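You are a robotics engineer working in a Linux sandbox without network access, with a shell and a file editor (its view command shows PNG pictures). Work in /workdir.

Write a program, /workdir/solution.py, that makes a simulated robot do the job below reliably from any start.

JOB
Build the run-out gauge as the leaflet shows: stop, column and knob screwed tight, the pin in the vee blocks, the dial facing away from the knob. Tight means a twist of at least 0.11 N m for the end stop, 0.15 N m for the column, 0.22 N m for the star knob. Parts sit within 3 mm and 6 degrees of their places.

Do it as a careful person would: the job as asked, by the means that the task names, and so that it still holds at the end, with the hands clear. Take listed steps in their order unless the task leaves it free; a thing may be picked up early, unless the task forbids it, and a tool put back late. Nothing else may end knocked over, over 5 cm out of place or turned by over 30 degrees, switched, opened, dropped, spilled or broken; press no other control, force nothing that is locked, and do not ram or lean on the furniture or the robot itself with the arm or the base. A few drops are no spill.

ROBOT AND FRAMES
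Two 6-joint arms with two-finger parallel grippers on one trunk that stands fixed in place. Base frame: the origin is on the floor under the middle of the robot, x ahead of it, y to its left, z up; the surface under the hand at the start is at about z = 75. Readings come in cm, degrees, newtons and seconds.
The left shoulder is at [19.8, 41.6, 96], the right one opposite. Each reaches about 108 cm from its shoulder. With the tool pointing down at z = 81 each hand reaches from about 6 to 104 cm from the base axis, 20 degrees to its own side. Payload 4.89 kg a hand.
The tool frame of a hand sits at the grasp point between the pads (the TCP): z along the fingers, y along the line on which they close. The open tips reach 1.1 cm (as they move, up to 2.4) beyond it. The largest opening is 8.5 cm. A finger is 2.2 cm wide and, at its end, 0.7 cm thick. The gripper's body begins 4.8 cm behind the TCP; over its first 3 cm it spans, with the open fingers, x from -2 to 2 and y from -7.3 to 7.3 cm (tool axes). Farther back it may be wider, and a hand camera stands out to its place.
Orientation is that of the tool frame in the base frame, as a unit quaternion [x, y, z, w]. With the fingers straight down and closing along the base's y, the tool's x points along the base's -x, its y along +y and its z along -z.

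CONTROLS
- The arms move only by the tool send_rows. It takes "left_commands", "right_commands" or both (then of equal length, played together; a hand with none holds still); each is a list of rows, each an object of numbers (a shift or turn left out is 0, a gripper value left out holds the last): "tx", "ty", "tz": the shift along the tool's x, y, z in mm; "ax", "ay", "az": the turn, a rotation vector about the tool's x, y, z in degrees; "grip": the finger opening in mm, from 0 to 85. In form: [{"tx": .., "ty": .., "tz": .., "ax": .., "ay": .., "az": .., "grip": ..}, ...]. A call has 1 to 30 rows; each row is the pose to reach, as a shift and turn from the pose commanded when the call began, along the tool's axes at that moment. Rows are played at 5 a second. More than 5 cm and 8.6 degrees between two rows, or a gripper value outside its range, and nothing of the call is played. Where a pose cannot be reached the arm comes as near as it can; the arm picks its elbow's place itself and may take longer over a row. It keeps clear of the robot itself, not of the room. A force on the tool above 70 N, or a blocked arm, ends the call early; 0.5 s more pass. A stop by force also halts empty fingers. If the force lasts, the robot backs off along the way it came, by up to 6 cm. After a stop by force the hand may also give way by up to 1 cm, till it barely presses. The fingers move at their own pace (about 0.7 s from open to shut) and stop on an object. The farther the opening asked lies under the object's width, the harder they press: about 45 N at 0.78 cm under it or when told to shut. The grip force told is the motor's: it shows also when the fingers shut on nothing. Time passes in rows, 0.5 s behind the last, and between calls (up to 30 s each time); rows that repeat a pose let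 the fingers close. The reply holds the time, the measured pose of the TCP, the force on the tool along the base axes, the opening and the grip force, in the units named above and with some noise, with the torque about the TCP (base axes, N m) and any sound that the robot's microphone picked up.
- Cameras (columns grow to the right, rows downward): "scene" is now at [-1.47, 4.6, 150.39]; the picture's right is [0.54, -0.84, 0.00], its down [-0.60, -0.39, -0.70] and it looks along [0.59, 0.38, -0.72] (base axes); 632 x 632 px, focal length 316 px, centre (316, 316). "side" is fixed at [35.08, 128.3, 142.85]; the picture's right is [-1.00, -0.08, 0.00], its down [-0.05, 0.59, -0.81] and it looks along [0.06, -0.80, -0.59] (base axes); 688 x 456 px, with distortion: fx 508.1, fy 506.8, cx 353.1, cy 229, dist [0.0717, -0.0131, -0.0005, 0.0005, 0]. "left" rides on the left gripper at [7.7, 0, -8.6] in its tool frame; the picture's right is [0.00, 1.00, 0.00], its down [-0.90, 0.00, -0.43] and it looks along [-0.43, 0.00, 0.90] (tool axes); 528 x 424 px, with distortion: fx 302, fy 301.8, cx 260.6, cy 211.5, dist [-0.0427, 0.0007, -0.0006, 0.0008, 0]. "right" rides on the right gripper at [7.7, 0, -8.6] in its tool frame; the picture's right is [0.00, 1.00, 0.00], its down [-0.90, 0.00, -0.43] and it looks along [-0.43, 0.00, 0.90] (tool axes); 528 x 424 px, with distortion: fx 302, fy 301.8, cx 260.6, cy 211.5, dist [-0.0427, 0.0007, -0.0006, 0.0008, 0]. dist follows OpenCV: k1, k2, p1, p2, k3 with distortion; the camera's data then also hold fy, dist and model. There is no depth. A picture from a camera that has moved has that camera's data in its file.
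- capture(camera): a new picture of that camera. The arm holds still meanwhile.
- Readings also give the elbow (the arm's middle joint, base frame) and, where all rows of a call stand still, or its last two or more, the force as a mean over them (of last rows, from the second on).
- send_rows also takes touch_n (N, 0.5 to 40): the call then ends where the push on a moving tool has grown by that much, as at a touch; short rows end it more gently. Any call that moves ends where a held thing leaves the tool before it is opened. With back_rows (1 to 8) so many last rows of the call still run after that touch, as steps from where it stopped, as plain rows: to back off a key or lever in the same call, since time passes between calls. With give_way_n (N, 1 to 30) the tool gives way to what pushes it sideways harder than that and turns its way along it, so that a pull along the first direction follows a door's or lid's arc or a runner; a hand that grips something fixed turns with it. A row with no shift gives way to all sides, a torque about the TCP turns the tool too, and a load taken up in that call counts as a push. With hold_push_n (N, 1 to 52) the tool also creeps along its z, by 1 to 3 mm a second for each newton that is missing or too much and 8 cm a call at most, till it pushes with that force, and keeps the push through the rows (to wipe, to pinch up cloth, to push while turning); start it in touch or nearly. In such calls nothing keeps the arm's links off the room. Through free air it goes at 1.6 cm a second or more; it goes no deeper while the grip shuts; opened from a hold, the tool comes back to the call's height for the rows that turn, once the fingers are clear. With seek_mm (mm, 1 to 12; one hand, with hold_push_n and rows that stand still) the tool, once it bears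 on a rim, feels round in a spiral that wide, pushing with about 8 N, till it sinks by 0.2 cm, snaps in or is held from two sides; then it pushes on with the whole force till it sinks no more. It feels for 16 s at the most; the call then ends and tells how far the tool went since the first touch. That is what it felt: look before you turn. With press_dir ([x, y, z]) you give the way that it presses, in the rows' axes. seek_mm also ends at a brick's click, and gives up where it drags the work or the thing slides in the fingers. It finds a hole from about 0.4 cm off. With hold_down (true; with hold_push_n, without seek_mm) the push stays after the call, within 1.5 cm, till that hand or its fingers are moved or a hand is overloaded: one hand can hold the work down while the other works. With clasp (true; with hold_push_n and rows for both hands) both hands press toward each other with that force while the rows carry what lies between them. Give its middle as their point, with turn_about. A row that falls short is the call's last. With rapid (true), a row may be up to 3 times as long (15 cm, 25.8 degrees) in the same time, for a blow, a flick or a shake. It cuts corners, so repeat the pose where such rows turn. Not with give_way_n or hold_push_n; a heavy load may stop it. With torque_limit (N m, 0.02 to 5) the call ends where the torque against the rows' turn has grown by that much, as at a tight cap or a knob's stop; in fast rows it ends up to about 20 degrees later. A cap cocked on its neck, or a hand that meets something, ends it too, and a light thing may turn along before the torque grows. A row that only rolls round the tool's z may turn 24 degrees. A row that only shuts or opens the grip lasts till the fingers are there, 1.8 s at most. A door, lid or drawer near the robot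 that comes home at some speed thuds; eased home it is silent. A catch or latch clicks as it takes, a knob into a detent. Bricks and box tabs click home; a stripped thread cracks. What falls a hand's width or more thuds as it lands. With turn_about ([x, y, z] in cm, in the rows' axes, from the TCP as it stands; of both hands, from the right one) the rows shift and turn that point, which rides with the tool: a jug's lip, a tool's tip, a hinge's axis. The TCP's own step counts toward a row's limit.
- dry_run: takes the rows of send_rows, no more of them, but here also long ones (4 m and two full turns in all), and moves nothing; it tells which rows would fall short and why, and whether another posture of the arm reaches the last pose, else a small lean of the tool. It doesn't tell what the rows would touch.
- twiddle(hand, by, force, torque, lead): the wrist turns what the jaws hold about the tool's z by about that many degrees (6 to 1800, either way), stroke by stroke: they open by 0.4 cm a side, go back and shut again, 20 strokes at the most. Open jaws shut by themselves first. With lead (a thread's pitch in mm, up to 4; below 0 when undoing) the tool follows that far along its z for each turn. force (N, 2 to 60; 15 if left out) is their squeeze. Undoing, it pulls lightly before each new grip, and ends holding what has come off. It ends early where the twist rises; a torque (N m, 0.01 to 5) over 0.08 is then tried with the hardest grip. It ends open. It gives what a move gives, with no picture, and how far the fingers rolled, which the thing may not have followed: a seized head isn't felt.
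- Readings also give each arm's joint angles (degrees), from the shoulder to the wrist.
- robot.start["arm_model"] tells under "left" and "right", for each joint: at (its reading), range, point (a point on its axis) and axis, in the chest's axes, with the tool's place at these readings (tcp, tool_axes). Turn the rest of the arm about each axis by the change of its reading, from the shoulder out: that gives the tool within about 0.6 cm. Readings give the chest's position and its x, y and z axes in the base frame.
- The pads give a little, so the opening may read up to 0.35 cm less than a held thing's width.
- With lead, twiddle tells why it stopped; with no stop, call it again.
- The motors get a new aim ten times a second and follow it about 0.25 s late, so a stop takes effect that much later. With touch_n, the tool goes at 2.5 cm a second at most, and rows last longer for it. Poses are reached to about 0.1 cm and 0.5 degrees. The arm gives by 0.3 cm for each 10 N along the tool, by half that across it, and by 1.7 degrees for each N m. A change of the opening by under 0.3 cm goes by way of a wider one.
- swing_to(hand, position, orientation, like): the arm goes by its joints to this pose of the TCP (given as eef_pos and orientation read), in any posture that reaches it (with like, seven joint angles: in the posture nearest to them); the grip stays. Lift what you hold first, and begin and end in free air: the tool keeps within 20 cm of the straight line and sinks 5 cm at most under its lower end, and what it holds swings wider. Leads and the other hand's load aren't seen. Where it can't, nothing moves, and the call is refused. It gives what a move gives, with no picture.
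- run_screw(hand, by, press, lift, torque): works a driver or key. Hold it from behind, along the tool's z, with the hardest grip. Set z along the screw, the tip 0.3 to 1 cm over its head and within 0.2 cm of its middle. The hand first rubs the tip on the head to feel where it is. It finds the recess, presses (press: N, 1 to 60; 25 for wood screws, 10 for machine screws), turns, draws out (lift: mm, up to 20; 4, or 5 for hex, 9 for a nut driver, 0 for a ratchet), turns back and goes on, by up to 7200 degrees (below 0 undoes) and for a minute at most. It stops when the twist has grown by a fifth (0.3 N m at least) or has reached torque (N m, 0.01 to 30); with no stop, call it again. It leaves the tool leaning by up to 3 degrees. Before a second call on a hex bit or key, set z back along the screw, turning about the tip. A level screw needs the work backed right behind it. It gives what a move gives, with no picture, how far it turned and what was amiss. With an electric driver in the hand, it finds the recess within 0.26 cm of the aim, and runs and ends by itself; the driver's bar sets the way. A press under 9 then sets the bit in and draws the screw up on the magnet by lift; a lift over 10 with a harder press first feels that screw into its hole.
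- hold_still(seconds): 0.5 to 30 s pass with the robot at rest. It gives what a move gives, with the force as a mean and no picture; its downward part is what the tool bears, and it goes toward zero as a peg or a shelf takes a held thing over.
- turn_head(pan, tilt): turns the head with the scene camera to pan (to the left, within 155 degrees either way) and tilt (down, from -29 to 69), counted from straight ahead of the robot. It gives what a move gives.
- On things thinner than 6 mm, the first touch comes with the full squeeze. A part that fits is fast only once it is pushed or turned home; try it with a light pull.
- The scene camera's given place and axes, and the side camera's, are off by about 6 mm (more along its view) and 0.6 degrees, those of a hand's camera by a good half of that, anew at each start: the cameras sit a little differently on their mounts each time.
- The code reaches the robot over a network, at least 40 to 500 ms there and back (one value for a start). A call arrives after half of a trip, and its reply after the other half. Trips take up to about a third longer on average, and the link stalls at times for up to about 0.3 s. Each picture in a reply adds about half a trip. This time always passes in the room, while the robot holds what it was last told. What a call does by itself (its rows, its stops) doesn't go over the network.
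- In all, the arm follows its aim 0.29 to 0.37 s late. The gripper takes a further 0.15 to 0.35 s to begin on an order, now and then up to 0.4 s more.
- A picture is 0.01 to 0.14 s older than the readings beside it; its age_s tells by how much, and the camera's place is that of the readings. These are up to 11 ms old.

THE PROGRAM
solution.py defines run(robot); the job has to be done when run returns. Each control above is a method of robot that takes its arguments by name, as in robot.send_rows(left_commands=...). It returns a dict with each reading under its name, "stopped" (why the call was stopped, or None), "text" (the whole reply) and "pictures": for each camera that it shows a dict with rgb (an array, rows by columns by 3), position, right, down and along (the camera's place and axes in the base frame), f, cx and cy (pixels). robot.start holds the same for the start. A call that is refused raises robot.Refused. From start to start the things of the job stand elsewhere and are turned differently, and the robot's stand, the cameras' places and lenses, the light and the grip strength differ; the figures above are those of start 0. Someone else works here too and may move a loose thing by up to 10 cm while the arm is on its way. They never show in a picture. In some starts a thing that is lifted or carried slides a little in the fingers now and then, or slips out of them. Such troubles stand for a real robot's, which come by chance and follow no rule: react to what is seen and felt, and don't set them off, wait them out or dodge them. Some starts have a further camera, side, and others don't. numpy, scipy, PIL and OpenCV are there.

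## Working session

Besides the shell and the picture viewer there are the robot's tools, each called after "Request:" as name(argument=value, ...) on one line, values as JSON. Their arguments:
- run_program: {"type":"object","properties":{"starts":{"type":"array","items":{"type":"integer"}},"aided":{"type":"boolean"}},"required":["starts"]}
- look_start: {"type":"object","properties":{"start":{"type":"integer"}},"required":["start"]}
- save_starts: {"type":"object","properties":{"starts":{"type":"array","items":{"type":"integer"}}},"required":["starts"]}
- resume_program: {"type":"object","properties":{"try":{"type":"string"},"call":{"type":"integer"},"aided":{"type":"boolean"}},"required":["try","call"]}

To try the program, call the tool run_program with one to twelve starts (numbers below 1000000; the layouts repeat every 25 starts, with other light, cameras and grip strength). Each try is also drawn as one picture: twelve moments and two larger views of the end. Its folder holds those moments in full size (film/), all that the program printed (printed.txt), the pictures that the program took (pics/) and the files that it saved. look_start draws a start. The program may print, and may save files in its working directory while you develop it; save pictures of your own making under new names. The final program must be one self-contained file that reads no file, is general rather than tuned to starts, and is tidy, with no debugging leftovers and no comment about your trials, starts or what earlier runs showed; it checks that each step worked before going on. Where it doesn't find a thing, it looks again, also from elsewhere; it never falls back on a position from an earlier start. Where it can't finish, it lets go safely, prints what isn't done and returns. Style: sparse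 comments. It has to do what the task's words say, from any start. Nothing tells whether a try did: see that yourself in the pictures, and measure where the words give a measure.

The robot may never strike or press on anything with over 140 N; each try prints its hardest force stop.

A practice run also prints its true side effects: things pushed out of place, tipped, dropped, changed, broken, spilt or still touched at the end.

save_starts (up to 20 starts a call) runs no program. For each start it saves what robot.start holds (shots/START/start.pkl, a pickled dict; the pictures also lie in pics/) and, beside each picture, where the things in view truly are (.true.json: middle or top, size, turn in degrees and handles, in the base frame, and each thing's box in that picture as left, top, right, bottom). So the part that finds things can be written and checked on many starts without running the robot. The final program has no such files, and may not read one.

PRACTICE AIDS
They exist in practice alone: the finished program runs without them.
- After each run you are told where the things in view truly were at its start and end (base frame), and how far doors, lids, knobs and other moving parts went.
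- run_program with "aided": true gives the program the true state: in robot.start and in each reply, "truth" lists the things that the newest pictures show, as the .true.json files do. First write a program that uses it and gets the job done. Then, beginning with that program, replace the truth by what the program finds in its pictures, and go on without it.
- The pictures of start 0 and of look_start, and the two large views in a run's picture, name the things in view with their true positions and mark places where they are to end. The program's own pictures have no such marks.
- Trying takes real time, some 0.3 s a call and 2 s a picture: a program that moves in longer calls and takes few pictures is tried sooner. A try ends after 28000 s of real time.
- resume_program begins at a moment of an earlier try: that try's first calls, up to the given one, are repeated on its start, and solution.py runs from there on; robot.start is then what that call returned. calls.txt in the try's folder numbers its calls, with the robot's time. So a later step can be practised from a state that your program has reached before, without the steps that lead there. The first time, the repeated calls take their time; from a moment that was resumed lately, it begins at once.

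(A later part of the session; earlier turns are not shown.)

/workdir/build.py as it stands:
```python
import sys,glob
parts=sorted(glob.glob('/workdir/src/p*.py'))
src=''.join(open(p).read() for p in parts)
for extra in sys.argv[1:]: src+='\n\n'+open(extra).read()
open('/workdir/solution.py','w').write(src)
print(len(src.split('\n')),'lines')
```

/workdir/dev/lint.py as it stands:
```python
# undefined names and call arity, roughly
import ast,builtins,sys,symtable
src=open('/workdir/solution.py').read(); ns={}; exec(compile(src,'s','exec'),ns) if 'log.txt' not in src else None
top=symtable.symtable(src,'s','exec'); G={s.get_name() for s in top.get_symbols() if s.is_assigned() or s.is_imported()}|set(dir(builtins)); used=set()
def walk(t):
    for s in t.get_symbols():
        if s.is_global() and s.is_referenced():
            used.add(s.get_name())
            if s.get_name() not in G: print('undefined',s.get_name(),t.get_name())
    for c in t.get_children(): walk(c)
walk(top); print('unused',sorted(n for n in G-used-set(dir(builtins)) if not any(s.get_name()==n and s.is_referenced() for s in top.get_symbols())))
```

```bash
cd /workdir && ls && wc -l src/*.py && python3 build.py && python3 dev/lint.py; wc -l solution.py; ls runs | tail -5
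```

```text
build.py
dev
pics
plot_layouts.py
runs
shots
solution.py
src
start0
tools_truth.py
   190 src/p0_geometry.py
   196 src/p1_kinematics.py
   395 src/p2_vision.py
   168 src/p3_parts.py
    94 src/p4_hand.py
   135 src/p5_bench.py
   344 src/p6_finder.py
   578 src/p7_fitter.py
  2100 total
2101 lines
unused ['run', 'trunk']
2100 solution.py
028_start85
028_start86
028_start87
028_start89
028_start90
```

```bash
cd /workdir && cp -r src dev/src_029 && cat src/p7_fitter.py
```

```text
# ---------------------------------------------------------------- choosing grasps

Plan = namedtuple('Plan', 'hand grip pick target')
SLACKEN, STAND_OFF = 1.0, 7.0


def grasps(part, grips):
    """Each way to take a part where it lies, as (cost, grip, tool pose)."""
    for grip in grips:
        point = apply(part.pose, grip.point)
        depth = min(grip.depth, point[2] - min(part.shape.lowest(part.pose), point[2] - .4) - .12)
        for axis, tilt in product(grip.axes @ part.pose[:3, :3].T, (0, -15, 15, -30, 30, -45, 45, -60, 60)):
            if abs(axis[2]) < .2:
                z = rot(axis, tilt) @ unit(axis * axis[2] - Z)
                x = np.cross(axis, z)
                # A leaning finger goes in corner first.
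                inset = depth / (abs(x[2]) + abs(z[2]))
                aside = np.sign(x[2]) * (1.1 - inset) * (tilt != 0)
                T = frame(point + aside * x + (inset - tip_reach(grip.width)) * z, np.c_[x, axis, z])
                yield grip.cost + 1.5 * (tilt != 0) + 1.5 * (x[2] < -.1), grip, T


def pinches(part):
    """Grips across any stretch of a part, or of its top alone, where the sides don't taper: good enough to drag it."""
    for turn, (layer, depth, cost) in product(range(0, 180, 15), ((np.inf, .6, 0), (.15, 1.1, 2), (.15, .6, 4))):
        to_part = inv(part.pose) @ spin(turn)
        cloud = apply(inv(to_part), part.shape.cloud)
        cloud = cloud[cloud[:, 2] > cloud[:, 2].max() - layer]
        for x in np.linspace(cloud[:, 0].min() + .4, cloud[:, 0].max() - .4, 5):
            halves = [cloud[abs(cloud[:, 0] - x - side) < .55] for side in (-.55, .55)]
            if all(map(len, halves)):
                stretch, taper = np.vstack(halves), np.ptp([np.ptp(half[:, 1]) for half in halves])
                (_, y, z), width = (stretch.min(0) + stretch.max(0)) / 2, np.ptp(stretch[:, 1])
                if width < 5.5 and taper < .8:
                    yield Grip(apply(to_part, [x, y, z]), np.outer([1, -1], to_part[:3, 1]), width, depth, cost + 2 * width + 5 * taper)


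def stand_off(part, tool):
    """Where the hand looks from, with its fingertips over the part's top."""
    top = apply(part.pose, part.shape.corners)[:, 2].max()
    return raised(backed(tool, STAND_OFF), max(0, top + 4.5 - backed(tool, STAND_OFF)[2, 3]))


def stands_at(hand, pose):
    return distance(hand.pose, pose) < 1.5 and turn_between(hand.pose, pose) < 20


def bother(hand, part, pick):
    """The cost of getting a hand ready for a grasp, and of trying again where the fingers have met something."""
    snags = sum((distance(pick, T) < 2) * (1 + (turn_between(pick, T) < 20)) for T in part.snags)
    return (2 * hand.parked + 2 * (not hand.calibrated) + 3 * (not stands_at(hand, stand_off(part, pick)))
            + turn_between(hand.pose, pick) / 100 + 6 * snags)


def crowding(room, least=.05):
    return np.inf if room < least else 3 * max(0, 1 - room) ** 2 + 30 * max(0, .05 - room)


class Planner(Finder):
    def seats(self, part):
        seat = self.seat_of(part)
        return [(turn_between(S, np.eye(4)) / 90 if part.shape is DIAL else 0, seat @ S) for S in part.turns]

    def free_table(self):
        spots = self.table_spots(2.5, 8)
        return spots[spots[:, 2] == TABLE]

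    def stopovers(self, part, rests):
        """Free places on the table, within easy reach of the hand that works on the base, as (cost, pose)."""
        spots = self.free_table()
        spots = spots[self.patch.find_simplex(spots[:, :2]) >= 0]
        builder = min(self.hands, key=lambda hand: abs(level_gap(self.base.pose[:3, 3], hand.root) - 55))
        room = cKDTree(self.cloud(part)[:, :2]).query(spots[:, :2])[0] - part.shape.radius
        costs = (4 * ramp(room, 7, 2) + ramp(abs(level_gap(spots, builder.root) - 58), 12, 42) * 12
                 + level_gap(spots, part.pose[:3, 3]) / 25 + np.where(room < 1.5, np.inf, 0))
        chosen = []
        for k in costs.argsort():
            if len(chosen) < 6 and np.isfinite(costs[k]) and all(level_gap(spots[k], spots[j]) > 6 for j in chosen):
                chosen.append(k)
        rolls = [rest @ spin(a) for rest in rests for a in range(0, 360 if abs(rest[2, 2]) < .5 else 1, part.period or 15)]
        up, options = part.seat[2, :3], []
        for k, T in product(chosen, [spin(a) @ rest for rest in rolls for a in range(0, 360, 30)]):
            # A lying part is stood up most easily with its top pointing a little past the shoulder.
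            askew = abs(angle_between(unit((builder.root - spots[k]) * [1, 1, 0]), T[:3, :3] @ up) - 55)
            tried = any(level_gap(P[:3, 3], spots[k]) < 9 and (P[:3, :3] @ up) @ (T[:3, :3] @ up) > .8 for P in part.dead_ends)
            options.append((costs[k] + askew / 12 + 8 * tried, shifted(T, spots[k] - apply(T, part.shape.centre) * [1, 1, 0])))
        return options

    def plan(self, part, grips, targets, entry):
        """The handiest way to take a part to one of the (cost, pose) targets, or None."""
        others, own = self.cloud(part), apply(part.pose, part.shape.cloud)
        everything = np.r_[others, own]
        options = []
        for hand, (cost, grip, pick) in product(self.hands, list(grasps(part, grips))):
            if np.isfinite(cost := cost + hand.strain(pick)):
                options.append((cost + bother(hand, part, pick), hand, grip, pick))
        best, plan = np.inf, None
        for cost, hand, grip, pick in sorted(options, key=lambda o: o[0]):
            if cost > best:
                break
            opening, start = grip.opening, stand_off(part, pick)
            cost += crowding(min(clearance(hand.side, T, opening, others) for T in straight(start, pick, 2.5) + [start]))
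            if cost >= best or gripper(opening).gap_to(apply(inv(pick), own)) < .1:
                continue
            grasp = inv(pick) @ part.pose
            extra, target = self.placing(hand, pick, grip, grasp, targets, entry, others, best - cost)
            if cost + extra < best and (stands_at(hand, start) or self.way(hand, start, opening)):
                best, plan = cost + extra, Plan(hand, grip, pick, target)
        return plan

    def placing(self, hand, pick, grip, grasp, targets, entry, cloud, budget=np.inf):
        """The cost and pose of the best target for a part held this way."""
        roll, options = joints(hand.side, pick)[5], []
        # A part that lies upside down is let go on its side from a little higher up, or the fingers would not fit.
        play = .7 if (pick @ grasp)[2, 2] < -.9 and not entry else .3
        tools = np.reshape([target for _, target in targets], (-1, 4, 4)) @ inv(grasp)
        lowest = (tools[:, 2, :3] @ gripper(grip.width + SLACKEN).corners.T + tools[:, 2, 3:]).min(1, initial=np.inf)
        for k in np.flatnonzero((tools[:, 2, 2] < -.45) & (abs(tools[:, 2, 1]) < (.6 if entry else .1)) & (lowest + play > TABLE)):
            (cost, target), tool = targets[k], tools[k]
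            if np.isfinite(cost := cost + hand.strain(tool)):
                options.append((cost + abs(joints(hand.side, tool)[5] - roll) / 200, target, tool))
        best = np.inf, None
        for cost, target, tool in sorted(options, key=lambda o: o[0]):
            if cost > min(best[0], budget):
                break
            poses = raised(tool, play), raised(tool, entry + 2.5), backed(tool, STAND_OFF / 2), backed(tool, STAND_OFF)
            cost += crowding(min(clearance(hand.side, T, grip.width + SLACKEN, cloud) for T in poses))
            if cost < best[0]:
                best = cost, target
        return best

    def choose(self, part):
        """A plan, and whether it ends at the seat; if not, it ends where the part is easier to take."""
        plan = not part.leans() and self.plan(part, part.grips, self.seats(part), part.entry)
        if plan:
            return plan, True
        part.dead_ends.append(part.pose)
        grips = [part.foot] if part.foot and part.pose[2, 2] < -.9 else []
        for rest in part.rests:
            plan = self.plan(part, grips + part.grips, self.stopovers(part, [rest]), 0)
            if plan:
                return plan, False
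        raise OutOfReach('it cannot be reached')

    def plan_stroke(self, part, picks, strokes):
        """The handiest of these grasps and (cost, motions) strokes for moving a part without lifting it."""
        others, own, options = self.cloud(part), apply(part.pose, part.shape.cloud), []
        for hand, (cost, grip, pick) in product(self.hands, picks):
            if np.isinf(hand.strain(pick)) or gripper(grip.opening).gap_to(apply(inv(pick), own)) < .1:
                continue
            room = min(clearance(hand.side, T, grip.opening, others) for T in (stand_off(part, pick), backed(pick, 2.5), pick))
            cost += bother(hand, part, pick) + crowding(room, -.25)
            for extra, moves in strokes if np.isfinite(cost) else ():
                poses = [move @ pick for move in moves]
                extra += max(hand.strain(T) for T in poses)
                if np.isfinite(extra) and (abs(np.diff([joints(hand.side, T)[5] for T in poses])) < 90).all():
                    options.append((cost + extra, Plan(hand, grip, pick, moves[-1] @ part.pose), moves))
        best, chosen = np.inf, None
        for cost, (hand, grip, pick, target), moves in sorted(options, key=lambda o: o[0]):
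            if cost > best:
                break
            poses, start = [move @ pick for move in moves] + [stand_off(part, moves[-1] @ pick)], stand_off(part, pick)
            cost += crowding(min(clearance(hand.side, T, grip.opening, others) for T in poses), -.25)
            if cost < best and (stands_at(hand, start) or self.way(hand, start, grip.opening)):
                best, chosen = cost, (Plan(hand, grip, pick, target), moves)
        if chosen is None:
            raise Trouble('there is no room to work on it')
        return chosen

    def plan_drag(self, part):
        """A plan to drag a part toward where it is easier to take."""
        centre = apply(part.pose, part.shape.centre)
        cloud, table, pulls = self.cloud(part), self.free_table(), []
        goal = min(self.stopovers(part, part.rests[:1]), key=lambda s: s[0], default=(0, self.base.pose))[1][:3, 3]
        for way in circle(1, 0, n=12):
            moves = [frame(k * way) for k in range(0, 9, 2)]
            rooms = [part.shape.gap_to(apply(inv(move @ part.pose), cloud)) for move in moves]
            if min(rooms) > min(rooms[0], .6) - .2 and level_gap(table, centre + 8 * way).min() < 3:
                pulls.append((level_gap(centre + 8 * way, goal) / 2 - min(rooms[-1], 3), moves))
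        return self.plan_stroke(part, grasps(part, pinches(part)), pulls)


# ---------------------------------------------------------------- building

class Fitter(Planner):
    def build(self):
        self.survey()
        for _ in range(len(self.parts) + 8):
            part = next((part for part in self.parts if not part.fitted), None)
            # The arm closes the way to all that lies under it.
            if (part is None or part.shape is ARM) and not self.review():
                continue
            if part is None:
                return
            self.fit_part(part)

    def review(self):
        """Looks at the gauge from all sides. A part that is not as it should be counts as not fitted."""
        centre = apply(self.base.pose, [0, -1, 6])
        hand = next(hand for hand in self.hands_for(centre) if hand.calibrated)
        views = [self.look_at(hand, centre, 24, yaw=heading(centre - hand.root) + turn, elevation=45, lean=8, of=self.base)
                 for turn in (-90, -30, 30, 90)]
        views = [view for view in views if view]
        self.move_base(refine(self.sights(views, self.base), BASE, self.base.pose))
        faulty = []
        for part in self.parts:
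            if part.fitted and exposure(self.sights(views, part), part.shape, part.pose) > .4:
                pose = self.confirm(part, views, SEEN / 2)
                if pose is not None and part.shape in (ARM, DIAL):
                    part.pose = pose
                if pose is None and not self.captive(part):
                    part.last_seen = part.pose[:3, 3]
                if part.last_seen is not None or (part.shape is DIAL and self.dial_error(part)[2] > 1.3):
                    faulty.append(part)
        for part in faulty:
            print(f'The {part.name} needs another go.')
            part.fitted = False
        return not faulty

    def captive(self, part):
        """Whether a part is clamped under the tightened knob."""
        knob = self.part('star knob')
        return knob.fitted and level_gap(part.seat[:3, 3], knob.seat[:3, 3]) < 1.5

    def fit_part(self, part):
        for _ in range(12):
            try:
                if (part.pose is None or part.last_seen is not None) and not self.recover(part):
                    break
                if not self.on_seat(part):
                    self.bring(part)
                if self.on_seat(part):
                    self.finish(part)
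                    part.fitted = True
                    print(f'The {part.name} is in place.')
                    return
            except Trouble as trouble:
                print(f'With the {part.name}: {trouble}.')
                self.let_go()
                if part.pose is not None and not self.on_seat(part):
                    part.last_seen = part.pose[:3, 3]
        else:
            raise Trouble(f'the {part.name} could not be fitted')
        raise Trouble(f'the {part.name} could not be found')

    def on_seat(self, part):
        """Whether a part is in its place, but for being screwed down or turned."""
        seat, centre = self.seat_of(part), part.shape.centre
        offset = apply(part.pose, centre) - apply(seat, centre)
        tolerance = 16 if part.shape in (PIN, DIAL) else 10 if len(part.turns) > 2 else 4
        return (norm(offset[:2]) < (.9 if part.mate else .3) and abs(offset[2]) < .3 + (part.thread.start if part.thread else 0)
                and min(turn_between(part.pose, seat @ S) for S in part.turns) < tolerance)

    def bring(self, part):
        try:
            plan, to_seat = self.pick(part)
        except OutOfReach:
            return self.ease_out(part)
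        hand = plan.hand
        if not to_seat:
            return self.set_down(hand, plan.target)
        self.insert(hand, inv(self.seat_of(part)) @ plan.target)
        part.pose = self.settled(part, hand.pose @ hand.grasp)
        if not (part.thread and self.on_axis(hand, part)):
            self.release(hand, part.pose)

    def settled(self, part, pose):
        """How a part that has gone into its place at this pose comes to rest."""
        seat = self.seat_of(part)
        rest = min((seat @ S for S in part.turns), key=lambda T: turn_between(T, pose))
        return raised(rest, part.thread.start if part.thread else 0)

    def approach(self, part, choose):
        """Brings a hand over a part and looks at it, till the plan holds for what is seen."""
        seen = False
        for _ in range(6):
            plan, *rest = choose(part)
            hand, start = plan.hand, stand_off(part, plan.pick)
            if not hand.calibrated:
                self.calibrate(hand)
            if seen and stands_at(hand, start):
                hand.follow(straight(hand.pose, start, 1.5), plan.grip.opening)
                return plan, *rest
            self.go(hand, start, plan.grip.opening)
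            views = [self.look(hand)]
            if self.on_seat(part):
                pose = self.confirm(part, views)
                seen, part.pose = pose is not None, part.pose if pose is None else pose
            elif exposure(self.sights(views, part), part.shape, part.pose) < .6 and self.by_leaflet(part.pose[:3, 3]):
                seen = True
            else:
                seen = self.recognise(part, views, least=max(SEEN, (.75 if seen else 1) * part.least))
            if not seen:
                self.miss(part, 'it is no longer where it was')
        raise Trouble('no grasp could be settled on')

    def miss(self, part, reason):
        part.last_seen = apply(part.pose, part.shape.centre)
        part.empty_spots.append(part.last_seen)
        raise Trouble(reason)

    def reach(self, part, plan):
        hand = plan.hand
        if hand.line(backed(plan.pick, .5), .5, touch_n=8):
            part.snags.append(plan.pick)
            hand.line(stand_off(part, plan.pick))
            raise Trouble('the fingers met something')
        hand.settle(plan.pick, .06)

    def take(self, part, plan):
        hand = plan.hand
        self.reach(part, plan)
        hand.set_opening(0)
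        if not hand.holds(plan.grip):
            empty = hand.gap < .3
            hand.set_opening(plan.grip.opening + .6)
            hand.line(stand_off(part, plan.pick))
            if empty:
                self.miss(part, 'the fingers shut on nothing')
            raise Trouble('the grasp failed')
        grasp = inv(hand.pose) @ part.pose
        hand.part, hand.grip, hand.grasp = part, plan.grip, shifted(grasp, -apply(grasp, plan.grip.point) * Y)

    def pick(self, part):
        plan, to_seat = self.approach(part, self.choose)
        self.take(part, plan)
        cloud, start = self.cloud(part), plan.hand.pose
        lifts = [raised(start, h) for h in np.arange(2, 9, .5) if in_range(joints(plan.hand.side, raised(start, h)))]
        clear = [T for T in lifts if part.shape.gap_to(apply(inv(T @ plan.hand.grasp), cloud)) > 1.5]
        stopped = plan.hand.line((clear or lifts[-1:] or [backed(start, 4)])[0], .6)
        if stopped:
            raise Trouble(stopped)
        return plan, to_seat

    def check_load(self, hand, view):
        """Measures how the part sits in the fingers now: it may have sagged, and the round dial may have rolled."""
        part, tool = hand.part, view.tool
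        if not hand.holds(hand.grip):
            raise Trouble('it is no longer held right')
        sights, point, down = self.sights([view], part), hand.grip.point, -tool[2, :3]

        def score(grasp):
            return rate(sights, part.shape, part.tint, tool @ grasp)[0]

        def fitted(start):
            def slid(x):
                return about(apply(start, point), nudge([x[0], 0, x[1], 0, x[2], 0])) @ start

            return slid(fit(lambda x: [(*sights[0], part.shape, tool @ slid(x))], [.04, .1, 1], (5, 3, 2, 2)))

        def adopt(grasps, gain):
            best = max(grasps, key=lambda G: score(G) - .05 * distance(G, hand.grasp))
            if score(best) > score(hand.grasp) + gain:
                hand.grasp = best

        if part.shape is DIAL and hand.grip.width > 4:
            adopt([hand.grasp @ about(point, spin(a)) for a in range(360)], .03)
        slips = [sag * down for sag in (0, .3, .6, 1)] + [aside * np.cross(down, Y) for aside in (-.5, -.25, .25, .5)]
        adopt([fitted(shifted(hand.grasp, slip * [1, 0, 1])) for slip in slips], .12)

    def check_base(self, hand, view):
        """Whether the base is still where it was; if not, it is found anew."""
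        sights = self.sights([view], self.base)
        if exposure(sights, BASE, self.base.pose) < .3:
            return True
        pose = refine(sights, BASE, self.base.pose, sigma=(.3, .3, 2))
        score, new_score = (rate(sights, BASE, 'green', T, least_seen=.05)[0] for T in (self.base.pose, pose))
        if new_score > score + .08 and (view.pose[2, 2] < -.7 or distance(pose, self.base.pose) > .5):
            self.move_base(pose)
        if max(score, new_score) > SEEN:
            return True
        centre = self.base.pose[:3, 3]
        views = [self.look_at(hand, centre, 32, yaw=heading(centre - hand.root) + turn, lean=14, of=self.base)
                 for turn in (35, -35)]
        if not self.follow_base([view for view in views if view], 12):
            raise Trouble('the base was not found again')
        return False

    def check_mate(self, mate, view):
        """Measures the part that is to take the held one, since the arm can swivel."""
        sights = self.sights([view], mate)
        poses = refine(sights, mate.shape, mate.pose, sigma=(.05, .05, 1)), sharpen(sights, mate.shape, mate.tint, mate.pose, .6, 0)
        near, far = (rate(sights, mate.shape, mate.tint, T, least_seen=.15)[0] for T in poses)
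        mate.pose = poses[1] if far > max(near + .1, LIKELY) else poses[0]

    def insert(self, hand, turn):
        """Takes the held part over its place, checks what may have shifted and lowers it in."""
        part = hand.part
        rest, allowed = (part.thread.start, .3) if part.thread else (0, .7 if part.shape is PIN else .45)

        def goal():
            return raised(self.seat_of(part) @ turn @ inv(hand.grasp), rest)

        for _ in range(3):
            self.go(hand, raised(goal(), part.entry - rest + 2.3))
            view = self.look(hand)
            self.check_load(hand, view)
            if not self.check_base(hand, view):
                continue
            if part.mate:
                self.check_mate(part.mate[0], view)
            if part.shape is PIN:
                self.butt(hand, raised(goal(), part.entry + .4))
            else:
                hand.settle(raised(goal(), part.entry - rest + .4))
            short = self.feel_in(hand, goal()[2, 3], .2 if part.thread else allowed)
            if -.45 < short < allowed:
                return
            stopped = hand.line(raised(hand.pose, part.entry - rest - short + 1), .4)
            if stopped:
                raise Trouble(stopped)
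        raise Trouble('it would not go in')

    def butt(self, hand, pose):
        """Brings the held pin down clear of the end stop and slides it up to that."""
        away = self.base.pose[:3, 0]
        hand.settle(shifted(pose, .35 * away))
        hand.line(shifted(pose, -.35 * away), .04, touch_n=3.5)
        hand.follow([shifted(hand.pose, .08 * away)] * 2)

    def feel_in(self, hand, height, near):
        """Lowers the held part, feeling for the way in where it catches. Returns how far the tool stays over the height."""
        part, push = hand.part, dict(hold_push_n=8, press_dir=(-hand.pose[2, :3]).tolist())
        for _ in range(4):
            self.lower(hand, height - 1.3)
            # Feeling round inside the arm would swivel it, so a plain push comes first there.
            if part.mate and hand.pose[2, 3] - height > near:
                hand.send([{}] * 12, **push)
            before = hand.pose[2, 3] - height
            if before < near:
                return before
            hand.send([{}] * 3, seek_mm=2 if part.mate and before < part.entry - .6 else 4, **push)
            short = hand.pose[2, 3] - height
            if short < .2 or short > before - .15:
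                break
        return short

    def lower(self, hand, height):
        """Goes straight down till something bears, or to this height."""
        hand.line(raised(hand.pose, min(height - hand.pose[2, 3], 0)), .13, touch_n=3.5)
        if not hand.holds(hand.grip):
            raise Trouble('it is no longer held right')

    def set_down(self, hand, target):
        self.go(hand, raised(target @ inv(hand.grasp), 2))
        self.check_load(hand, self.look(hand))
        hand.settle(raised(target @ inv(hand.grasp), .6), .1)
        self.lower(hand, (target @ inv(hand.grasp))[2, 3] - 1.3)
        self.release(hand, target)

    def release(self, hand, target):
        """Opens the fingers, backs off and looks whether the part has stayed."""
        part = hand.part
        part.pose = shifted(target, (hand.pose @ hand.grasp - target)[:3, 3] * [1, 1, 0])
        hand.set_opening(hand.grip.width + SLACKEN)
        hand.part = None
        self.withdraw(hand, part)

    def withdraw(self, hand, part):
        hand.follow(straight(hand.pose, backed(hand.pose, 2), .5) + straight(backed(hand.pose, 2), stand_off(part, hand.pose), 1.5))
        views = [self.look(hand)]
        if not (self.confirm(part, views) is not None if self.on_seat(part) else self.recognise(part, views, .5)):
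            part.last_seen = part.pose[:3, 3]
            raise Trouble('it did not stay where it was put')

    def finish(self, part):
        if part.thread:
            self.screw(part)
        if part.shape is DIAL:
            self.face_dial(part)

    def on_axis(self, hand, part):
        return (angle_between(hand.pose[:3, 2], -Z) < 1.5
                and level_gap(hand.pose[:3, 3], self.seat_of(part)[:3, 3]) < .15)

    def screw(self, part):
        """Turns a part down till the wrist feels the twist. A weak grip slips first, so the last goes ask less."""
        hand = next((hand for hand in self.hands if hand.part is part), None) or self.grip_from_above(part)
        thread, seat = part.thread, self.seat_of(part)
        hand.part, part.pose = None, raised(seat, thread.start / 2)
        goes = int(thread.start * 10 / thread.lead / 2.9) + 1
        for torque in [thread.aim] * goes + [1.25 * thread.needed] * 2:
            stopped = self.rig.call('twiddle', hand=hand.side, by=1800, lead=thread.lead, torque=torque)['stopped']
            if stopped:
                break
        tight = 'rose to the torque' in (stopped or '')
        part.pose = seat if tight else part.pose
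        hand.set_opening(hand.grip.opening)
        self.withdraw(hand, part)
        if not tight:
            raise Trouble(stopped or 'it did not get tight')

    def grip_from_above(self, part):
        def upright(part):
            part.pose = shifted(part.pose, (self.seat_of(part) - part.pose)[:3, 3] * [1, 1, 0])
            picks = [(cost, grip, pick) for cost, grip, pick in grasps(part, part.grips[:1]) if pick[2, 2] < -.99]
            return self.plan_stroke(part, picks, [(0, [np.eye(4)])])

        plan = self.approach(part, upright)[0]
        self.take(part, plan)
        return plan.hand

    def ease_out(self, part):
        """Drags a part that lies too far off or hemmed in into the open."""
        plan, moves = self.approach(part, self.plan_drag)
        hand = plan.hand
        self.reach(part, plan)
        hand.set_opening(0)
        hand.line(moves[-1] @ hand.pose, .4, touch_n=12)
        hand.set_opening(plan.grip.opening + 1)
        hand.line(stand_off(part, hand.pose))
        part.pose, part.last_seen = plan.target, plan.target[:3, 3]

    def dial_error(self, dial):
        """The turn and the shift that would put the dial right, and how large they are against what is let pass."""
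        seat = self.base.pose @ dial.seat
        turn = wrap(heading(seat[:3, 2]) - heading(dial.pose[:3, 2]))
        shift = (apply(seat, DIAL.centre) - apply(dial.pose, DIAL.centre)) * [1, 1, 0]
        return turn, shift, max(abs(turn) / 2.5, norm(shift) / .14)

    def face_dial(self, dial):
        """Turns the dial in its bush, held by its face and back, till it faces away from the knob over the pin."""
        def turning(dial):
            (turn, shift, _), stem = self.dial_error(dial), apply(dial.pose, DIAL.centre)
            strokes = [(8 / share, [shifted(about(stem, spin(k * turn)), k * shift) for k in np.linspace(0, share, 9)])
                       for share in (1, .5, .25)]
            return self.plan_stroke(dial, grasps(dial, dial.grips[2:]), strokes)

        for _ in range(8):
            if self.dial_error(dial)[2] < 1:
                bush = dial.mate[0]
                for part in (bush, bush.mate[0]):
                    part.pose = self.base.pose @ part.seat
                return
            plan, moves = self.approach(dial, turning)
            self.take(dial, plan)
            hand = plan.hand
            poses = [move @ hand.pose for move in moves]
            stopped = hand.follow(paced(poses, 1, 4))
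            if stopped:
                raise Trouble(stopped)
            hand.settle(shifted(poses[-1], (plan.target - poses[-1] @ hand.grasp)[:3, 3] * [1, 1, 0]), .05)
            self.release(hand, plan.target)
        raise Trouble('it does not face away from the knob')

    def let_go(self):
        """Leaves both hands empty, setting down what they still hold."""
        for hand in self.hands:
            part = hand.part
            if part and hand.gap > .35:
                try:
                    part.pose = hand.pose @ hand.grasp
                    _, target = self.placing(hand, hand.pose, hand.grip, hand.grasp, self.stopovers(part, part.rests), 0, self.cloud(part))
                    if target is not None:
                        self.set_down(hand, target)
                except Trouble as trouble:
                    print(f'Setting down the {part.name}: {trouble}.')
            if hand.part:
                if hand.gap > .3:
                    hand.line(raised(hand.pose, TABLE - hand.pose[2, 3]), .2, touch_n=4)
                    hand.set_opening(hand.gap + SLACKEN)
                hand.part, part.pose, part.last_seen = None, None, hand.pose[:3, 3]
                hand.line(backed(hand.pose, STAND_OFF))
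            if not hand.parked:
                self.way_home(hand)


def run(robot):
    fitter = Fitter(robot)
    for step in (fitter.build, fitter.let_go, fitter.park_both):
        try:
            step()
        except Trouble as trouble:
            print(f'Stopped: {trouble}.')
    left = [part.name for part in fitter.parts if not part.fitted]
    print('Not done: ' + ', '.join(left) if left else 'The gauge is built.')
```

```bash
cd /workdir && cat src/p3_parts.py src/p4_hand.py src/p5_bench.py
```

```text
# ---------------------------------------------------------------- the things on the table

DECK = 2.5


def lying_cylinder(r, y0, y1, z, bevel=0.0):
    return cylinder(r, y0, y1, bevel)[:, [0, 2, 1]] + z * Z


def bores(height, *holes):
    return [(circle(r, z, 0, y), n) for r, y in holes for z, n in ((height, Z), (0, -Z))]


def ring(outer, inner, height):
    return Shape([cylinder(outer, 0, height)], bores(height, (inner, 0)))


def vee_block():
    half = np.array([(x, y, z) for x in (-.5, .5) for y, z in ((0, 0), (1.8, 0), (1.8, 4.2), (.8, 4.2), (0, 3.4))])
    return Shape([half, half * [1, -1, 1], box(-.5, .5, -1.7, 1.7, 0, 3.4)])


def star_knob():
    lobes = np.r_[cylinder(.5, 1.5, 2.7, .1, 0, 1.35, 12), cylinder(.5, 1.5, 2.7, .1, 0, -1.35, 12),
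                  box(-1.05, 1.05, -.01, .01, 1.55, 2.65)]
    return Shape([lobes @ rot(Z, a) for a in (0, 60, 120)] + [cylinder(.85, 0, 1.6)], [(circle(.45, 0), -Z)])


def base_plate():
    rims = [oblong(0, 0, 14.4 + .6 * np.cos(a), 16.4 + .6 * np.cos(a), z + way * .3 * np.sin(a))
            for a in np.radians([0, 30, 60, 90]) for z, way in ((DECK - .3, 1), (.6, -1))]
    marks = circle(.71, DECK, 0, 6), oblong(1.7, -4.8, 1.26, 3.86, DECK), oblong(-1.7, -4.8, 1.26, 3.86, DECK)
    shape = Shape([np.vstack(rims)], [(loop, Z) for loop in marks], pitch=.15)
    crisp = (shape.points[:, 2] > 2) & ~(abs(shape.points[:, :2]) > [6.9, 7.9]).all(1)
    shape.weights *= np.where(shape.marked, 1, np.where(crisp, .7, .05))
    return shape


def dial_indicator():
    stem = [lying_cylinder(r, y0, y1, .8) for r, y0, y1 in ((.6, -2.4, -2), (.42, -4.7, -2), (.2, -6.2, -4.6), (.3, 2, 2.9))]
    body = cylinder(2.05, 0, 1.25)
    shape = Shape([body, cylinder(2.2, 1.2, 1.6)] + stem, [(circle(2.03, 1.63), Z)], painted=[body])
    shape.weights *= np.where(norm(shape.points[:, :2], axis=1) > 2.25, 1.5, np.where(shape.marked, .8, .4))
    shape.centre, shape.radius = .8 * Z, 6.3
    return shape


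def leaflet_stand():
    board = np.array([(x, y + t, z) for x in (-21, 21) for y, z in ((-9.65, 0), (3.85, 26.5)) for t in (0, .4)])
    foot = box(-21, 21, -9.4, 9.65, 0, .3)
    gussets = np.array([(x, y, z) for x in (-12.8, 12.8) for y, z in ((-9.2, .2), (8.7, .2), (2.4, 22.5))])
    shape = Shape([board, foot, gussets], pitch=.8, painted=[board, foot])
    rims = [np.linspace((x, y - 9.45, 0), (x, y + 4.05, 26.5), 70) for x in (-21.4, 21.4) for y in (-.6, .6)]
    shape.cloud = np.vstack([shape.cloud, *rims])
    return shape


BASE = base_plate()
HOLDER = Shape([box(-8.5, 8.5, -2.8, 2.8, 0, 4.6), box(-1.3, -.1, -2.2, 2.2, 4.5, 5.2)],
               [(circle(.72, 4.6, -5.5), Z), (circle(.5, 4.6, 5), Z)], pitch=.3)
LEAFLET = leaflet_stand()
STOP = Shape([cylinder(1, 0, 4.2, .1)], [(circle(.35, 0), -Z), (circle(.96, 4.17), Z)])
COLUMN = Shape([cylinder(1.386, 0, 3.15, n=6) @ rot(Z, 30), cylinder(.6, 3, 6.6, .08, n=16), cylinder(.38, 6.5, 8.3, .08, n=12)],
               [(circle(.61, 3.15), Z), (circle(.33, 8.3), Z)])
ROD = Shape([cylinder(.6, 0, 8.5, .1, n=20)], [(circle(.55, 8.47), Z)], painted=[cylinder(.6, 8.3, 8.5)])
VEE = vee_block()
PIN = Shape([cylinder(.6, -2.4, 2.4, .05)])
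THICK, THIN, WASHER = ring(1.24, .7, 1.4), ring(1.24, .7, 1.0), ring(1.28, .48, .4)
ARM = Shape([box(-1.5, 1.5, -7, 7, 0, 1.2)], bores(1.2, (.7, 5.4), (.66, 1.1), (.76, -5.4)))
KNOB = star_knob()
BUSH = Shape([cylinder(1.1, 1.2, 2), cylinder(.69, 0, 1.3, .08, n=20)], bores(2, (.52, 0)))
DIAL = dial_indicator()

Thread = namedtuple('Thread', 'lead start needed aim')
Notch = namedtuple('Notch', 'height faint', defaults=[0])
SURE, LIKELY, SEEN = .42, .22, .15


class Grip(namedtuple('Grip', 'point axes width depth cost', defaults=[0])):
    """The fingers close on the point along one of the axes, with their tips up to depth beyond it."""

    @property
    def opening(self):
        return self.width + 1.4


class Thing:
    """downs are the sides that it can rest on; it looks alike when turned by period about its z (0: round).

    A plain cylinder's ends are told apart by a notch at a height along it. least is the lowest score to trust,
    and sway how far the thing may turn once it has been found.
    """

    def __init__(self, name, shape, tint, period=360, downs=(-Z,), notch=None, least=SEEN, sway=360):
        self.name, self.shape, self.tint = name, shape, tint
        self.period, self.notch, self.least, self.sway = period, notch, least, sway
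        turns = [spin(180, X) if down[2] > 0 else frame(R=aligning(down, -Z)) for down in downs]
        self.rests = [raised(T, -shape.lowest(T)) if T[2, 2] < .9 else T for T in turns]
        self.pose = self.last_seen = None
        self.empty_spots = []

    def headings(self, rest):
        """A pose in each heading that looks different."""
        period = self.period if abs(rest[2, 2]) > .9 else 360
        return [spin(a) @ rest for a in np.arange(0, period or 1, np.clip(40 / self.shape.radius, 7, 20))]


class Part(Thing):
    """seat is its pose on the base, entry how far over that it can first touch, and turns are as good as none.

    mate is the part and the hole that take it, home its pose in the parts holder, and foot a grip to turn it over by.
    """

    def __init__(self, name, shape, tint, seat, entry, grips, turns, thread=None, mate=None, home=None, foot=None, **looks):
        super().__init__(name, shape, tint, **looks)
        self.seat, self.entry, self.grips, self.turns = seat, entry, grips, turns
        self.thread, self.mate, self.home, self.foot = thread, mate, home, foot
        self.fitted, self.dead_ends, self.snags = False, [], []

    def leans(self):
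        return all(abs(angle_between(self.pose[:3, 2], Z) - angle_between(T[:3, 2], Z)) > 5
                   for T in self.rests + [self.seat @ S for S in self.turns])


def kit():
    """The parts in the leaflet's order."""
    def grip(z, width, depth, axes=circle(1, 0), cost=0, y=0):
        return Grip(np.array([0, y, z]), np.array(axes), width, depth, cost)

    def at(x, y, z):
        return frame((x, y, z))

    def slanting(angle):
        return (*any_side, rot(-Y, angle) @ -X)

    spins, still = [spin(a) for a in range(0, 360, 15)], [np.eye(4)]
    flat, tall, any_side = dict(period=0), dict(period=0, downs=(-Z, -X)), (-Z, -X, Z)
    stop = Part('end stop', STOP, 'yellow', at(-3.45, -4.8, DECK), 1.1, [grip(3.1, 2, .9)], spins,
                Thread(1.0, .4, .11, .18), foot=grip(1.1, 2, .9), period=0, downs=any_side, notch=Notch(1.3))
    column = Part('column', COLUMN, 'steel', at(0, 1.7, DECK), 1.2,
                  [grip(2.5, 2.4, .9, circle(1, 0, n=6)), grip(5.2, 1.2, .6, cost=4)], spins,
                  Thread(1.25, .5, .15, .4), period=60, downs=(-Z, -X))
    rod = Part('guide rod', ROD, 'steel', at(0, 6, 1.3), 1.2, [grip(7.4, 1.2, .9), grip(1.1, 1.2, .9, cost=1)],
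               spins + [about(ROD.centre, spin(180, X)) @ S for S in spins], home=at(-5.5, 0, .4), **tall)
    vees = [Part('vee block', VEE, 'black', at(x, -4.8, 1.3), 1.2,
                 [grip(3.4, 3.6, .9, (Y, -Y)), grip(2.9, 1, .7, (X, -X), 2)], spins[::12], period=180, downs=(-Z, -X, -Y, Z))
            for x in (-1.7, 1.7)]
    pin = Part('setting pin', PIN, 'steel', frame((0, -4.8, 5.55), aligning(-X, -Z)), .6, [grip(0, 1.2, .35, (Y, -Y))],
               spins, period=0, downs=(-X,), notch=Notch(-1.45), least=.3)
    thick = Part('thick spacer', THICK, 'blue', at(0, 1.7, 5.6), 5.2, [grip(.7, 2.48, .5)], spins, **tall)
    thin = Part('thin spacer', THIN, 'red', at(0, 1.7, 7), 3.8, [grip(.5, 2.48, .35)], spins, **tall)
    arm = Part('gauge arm', ARM, 'yellow', at(0, .6, 8), 2.8,
               [grip(.6, 3, .42, (X, -X), abs(y) * .6, y) for y in (0, -3, 3, -5.5, 5.5)], still, least=SURE)
    washer = Part('washer', WASHER, 'steel', at(0, 1.7, 9.2), 1.6, [grip(.25, 2.56, .25)], spins,
                  home=at(-.7, 0, 5.2), **flat)
    knob = Part('star knob', KNOB, 'black', at(0, 1.7, 9.6), 1.2, [grip(2.1, 3.65, .9)], spins,
                Thread(1.25, .75, .22, .35), foot=grip(.6, 1.7, .7), period=60, downs=slanting(28))
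    bush = Part('stem bush', BUSH, 'yellow', at(0, -4.8, 8), 1.2, [grip(1.65, 2.2, .38)], spins,
                mate=(arm, -5.4 * Y), foot=grip(.5, 1.38, .55), period=0, downs=slanting(20))
    askew = [axis for axis in circle(1, 0) if .1 < abs(axis[1]) < .8]
    on_rim = [unit(np.array([side, -.34, -.14])) for side in (1, -1)]
    dial = Part('dial indicator', DIAL, 'steel', frame((0, -4, 12.4), rot(X, 90)), 3.8,
                [grip(.8, 4.4, .65, (X, -X)), grip(.8, 4.4, .65, askew, 6), grip(.8, 1.6, .9, (Z, -Z), y=1)],
                [about(DIAL.centre, spin(a, Y)) for a in range(0, 360, 15)], mate=(bush, 0 * Y),
                downs=(-Z, Z, *on_rim), notch=Notch(1.2, .03), least=LIKELY)
    return [stop, column, rod, *vees, pin, thick, thin, arm, washer, knob, bush, dial]


# ---------------------------------------------------------------- one arm

class Rig:
    """The robot and its latest readings."""

    def __init__(self, robot):
        self.robot, self.now = robot, robot.start

    def call(self, control, **arguments):
        try:
            reply = getattr(self.robot, control)(**arguments)
        except self.robot.Refused as refusal:
            raise Trouble(f'{control} was refused: {refusal}')
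        if 'left_eef_pos' in reply:
            self.now = reply
        return reply

    def picture(self, camera):
        self.call('hold_still', seconds=.5)
        return self.call('capture', camera=camera)['pictures'][camera]


class Hand:
    def __init__(self, rig, side):
        self.rig, self.side, self.root = rig, side, root_of(side)
        self.mount = np.eye(4)
        self.calibrated = self.parked = False
        self.part = self.grip = self.grasp = None
        self.unreached = []

    def reading(self, name):
        return np.array(self.rig.now[f'{self.side}_{name}'])

    @property
    def pose(self):
        return frame(self.reading('eef_pos'), Rotation.from_quat(self.reading('orientation')).as_matrix())

    @property
    def gap(self):
        return float(self.reading('finger_gap'))

    def holds(self, grip):
        return -.4 < self.gap - grip.width < .3

    def failed_near(self, T):
        return any(distance(T, P) < 9 and turn_between(T, P) < 25 for P in self.unreached)

    def strain(self, T):
        return strain(self.side, T) + 15 * self.failed_near(T)

    def send(self, rows, **options):
        self.parked = False
        return self.rig.call('send_rows', **{f'{self.side}_commands': rows}, **options)['stopped']

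    def follow(self, poses, opening=None, **options):
        """Plays the poses as rows and tells why the arm stopped early, if it did."""
        start, rows = self.pose, []
        for k, T in enumerate(poses):
            step = inv(start) @ T
            row = dict(zip(('tx', 'ty', 'tz', 'ax', 'ay', 'az'), np.r_[step[:3, 3] * 10, rotvec(step[:3, :3])].tolist()))
            rows.append(row if opening is None else dict(row, grip=float(opening * 10)))
            if len(rows) == 30 or turn_between(start, T) > 165 or k == len(poses) - 1:
                stopped = self.send(rows, **options)
                if stopped:
                    return stopped
                start, rows = T, []
        return None

    def line(self, goal, step=1.5, **options):
        return self.follow(straight(self.pose, goal, step), **options)

    def settle(self, goal, tolerance=.04):
        for _ in range(5):
            error = self.pose[:3, 3] - goal[:3, 3]
            if norm(error * [1, 1, .6]) < tolerance and turn_between(self.pose, goal) < .4:
                break
            stopped = self.follow(straight(self.pose, goal, .8) + [goal])
            if stopped:
                raise Trouble(stopped)

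    def set_opening(self, opening):
        self.send([{'grip': float(np.clip(opening, 0, OPEN) * 10)}] * 2)

    def look(self):
        picture = self.rig.picture(self.side)
        q, limbs = joints(self.side, self.pose), []
        if q is not None:
            links = np.r_[[self.root - 18 * Z, self.root], posture(self.side, q)[1][:4]]
            limbs = np.vstack([np.linspace(a, b, 9) for a, b in zip(links, links[1:])])
        if self.part:
            self.part.pose = self.pose @ self.grasp
        return View(picture, self.pose, self.gap, self.mount, limbs)


# ---------------------------------------------------------------- moving about the table and looking at it

WALL = np.mgrid[-70:150:4, 0:1, 0:70:4].reshape(3, -1).T
WORK_AREA = np.mgrid[-46:32:1.5, -48:0:1.5, 0:1].reshape(3, -1).T
TABLE_DEPTH, HEADROOM = 80.0, 10.3


class Bench:
    def __init__(self, robot):
        self.rig = Rig(robot)
        self.hands = [Hand(self.rig, side) for side in SIDES]
        self.base = Thing('base', BASE, 'green', sway=45)
        self.holder = Thing('parts holder', HOLDER, 'wood')
        self.leaflet = Thing('leaflet', LEAFLET, 'print', least=.05, sway=8)
        self.parts = kit()
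        self.edges = {}

    def part(self, name):
        return next(part for part in self.parts if part.name == name)

    def known(self, *without):
        things = [self.base, self.holder, self.leaflet] + self.parts
        return [t for t in things if t.pose is not None and t not in without]

    def loose(self):
        held = [hand.part for hand in self.hands]
        return [part for part in self.parts if not part.fitted and part not in held]

    def cloud(self, *without):
        return np.vstack([self.wall()] + [apply(t.pose, t.shape.cloud) for t in self.known(*without)])

    def wall(self):
        """Points on the wall that the table stands against."""
        if not self.edges:
            return np.zeros((0, 3))
        (normal, offset), middle = self.edges['front'], self.leaflet.pose[:3, 3]
        return apply(frame(middle + (offset - TABLE_DEPTH - middle @ normal) * normal, rot(Z, heading(normal) + 90)), WALL)

    def seat_of(self, part):
        """The part's place, following the hole that takes it."""
        seat = self.base.pose @ part.seat
        if part.mate and part.mate[0].fitted:
            mate, hole = part.mate
            seat = shifted(seat, (apply(mate.pose, hole) - apply(self.base.pose @ mate.seat, hole)) * [1, 1, 0])
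        return seat

    def hands_for(self, point):
        """The hands, the one better placed to work at this point first."""
        return sorted(self.hands, key=lambda hand: abs(level_gap(point, hand.root) - 52) + 12 * hand.parked)

    def way(self, hand, goal, opening=None):
        cloud, gap = self.cloud(hand.part), max(hand.gap, opening or 0)
        load = (hand.part.shape, hand.grasp) if hand.part else None
        return route(hand.side, hand.pose, goal, lambda T: clearance(hand.side, T, gap, cloud, load))

    def drive(self, hand, way, opening=None):
        step, turn = (2.4, 6) if hand.part else (4.5, 8)
        stopped = hand.follow([T for stretch in way for T in paced(stretch, step, turn) + [stretch[-1]]], opening)
        if stopped:
            raise Trouble(stopped)
        if distance(hand.pose, way[-1][-1]) > 1.5 or turn_between(hand.pose, way[-1][-1]) > 8:
            hand.unreached.append(way[-1][-1])
            raise FellShort('the arm fell short')

    def travel(self, hand, goal, opening=None):
        """Takes a hand to a pose, with the other one parked; false where no way leads there."""
        way = self.way(hand, goal, opening)
        if way is None:
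            return False
        for other in self.hands:
            if other is not hand:
                self.park(other)
        self.drive(hand, way, opening)
        return True

    def go(self, hand, goal, opening=None):
        if not self.travel(hand, goal, opening):
            raise Trouble(f'no way is clear for the {hand.side} arm')

    def park(self, hand):
        if not hand.parked:
            self.drive(hand, self.way_home(hand))
            hand.parked = True

    def way_home(self, hand):
        """The way to the parking place. A hand that is hemmed in first edges out toward more room."""
        for _ in range(8):
            way = self.way(hand, MIRROR[hand.side] @ PARKED @ MIRROR[hand.side])
            if way:
                return way
            cloud, start = self.cloud(hand.part), hand.pose
            steps = [start[:3, :3] @ -Z, Z, *circle(1, 0, n=8), *circle(.7, .7, n=8)]
            rooms = np.array([[clearance(hand.side, shifted(start, k * step), hand.gap, cloud) for k in (1, 2, 3)] for step in steps])
            hand.line(shifted(start, 3 * steps[(2 * rooms.min(1) + rooms[:, -1]).argmax()]), .5, touch_n=8)
        raise Trouble(f'the {hand.side} arm is hemmed in')

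    def park_both(self):
        for hand in self.hands:
            self.park(hand)

    def viewpoints(self, hand, target, dist, yaw=None, elevation=65, lean=0, of=None):
        """Tool poses that show the target, the nearest to the wished-for one first."""
        yaw = heading(target - hand.root) if yaw is None else yaw
        cloud, load = self.cloud(hand.part), hand.part and (hand.part.shape, hand.grasp)
        patch = target + np.r_[[.3 * Z], circle(2, .5, n=6)]
        screens = [(t.shape, inv(t.pose)) for t in self.known(hand.part, of) if t.shape.radius > 8]
        options = []
        for turn, dip, farther in product(range(-180, 180, 15), range(25, 90, 10), (1, 1.25, 1.6)):
            R = pointing_down(yaw + turn, 90 - LENS_PITCH - dip + lean)
            eye = target - pointing_down(yaw + turn, 90 - dip)[:, 2] * dist * farther
            T = frame(eye - R @ LENS, R)
            if in_range(joints(hand.side, T)) and gripper(hand.gap if hand.part else OPEN).lowest(T) > TABLE + HEADROOM:
                hidden = np.any([shape.hides(apply(to, patch), apply(to, eye)) for shape, to in screens] or [[False]], axis=0)
                if not hidden[0]:
                    options.append((abs(turn) / 30 + abs(dip - elevation) / 12 + 4 * farther + 10 * hidden.mean(), T))
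        for _, T in sorted(options, key=lambda o: o[0]):
            if not hand.failed_near(T) and clearance(hand.side, T, OPEN, cloud, load) > 2.2:
                yield T

    def look_at(self, hand, target, dist, **wishes):
        for _, T in zip(range(6), self.viewpoints(hand, target, dist, **wishes)):
            with suppress(FellShort):
                if self.travel(hand, T, None if hand.part else OPEN):
                    return self.look(hand)
        return None

    def look(self, hand):
        view = hand.look()
        view.balance(apply(self.leaflet.pose, WORK_AREA), self.known())
        return view

    def sights(self, views, *without):
        return [(view, view.depths(self.known(*without, *self.loose()))) for view in views]
```

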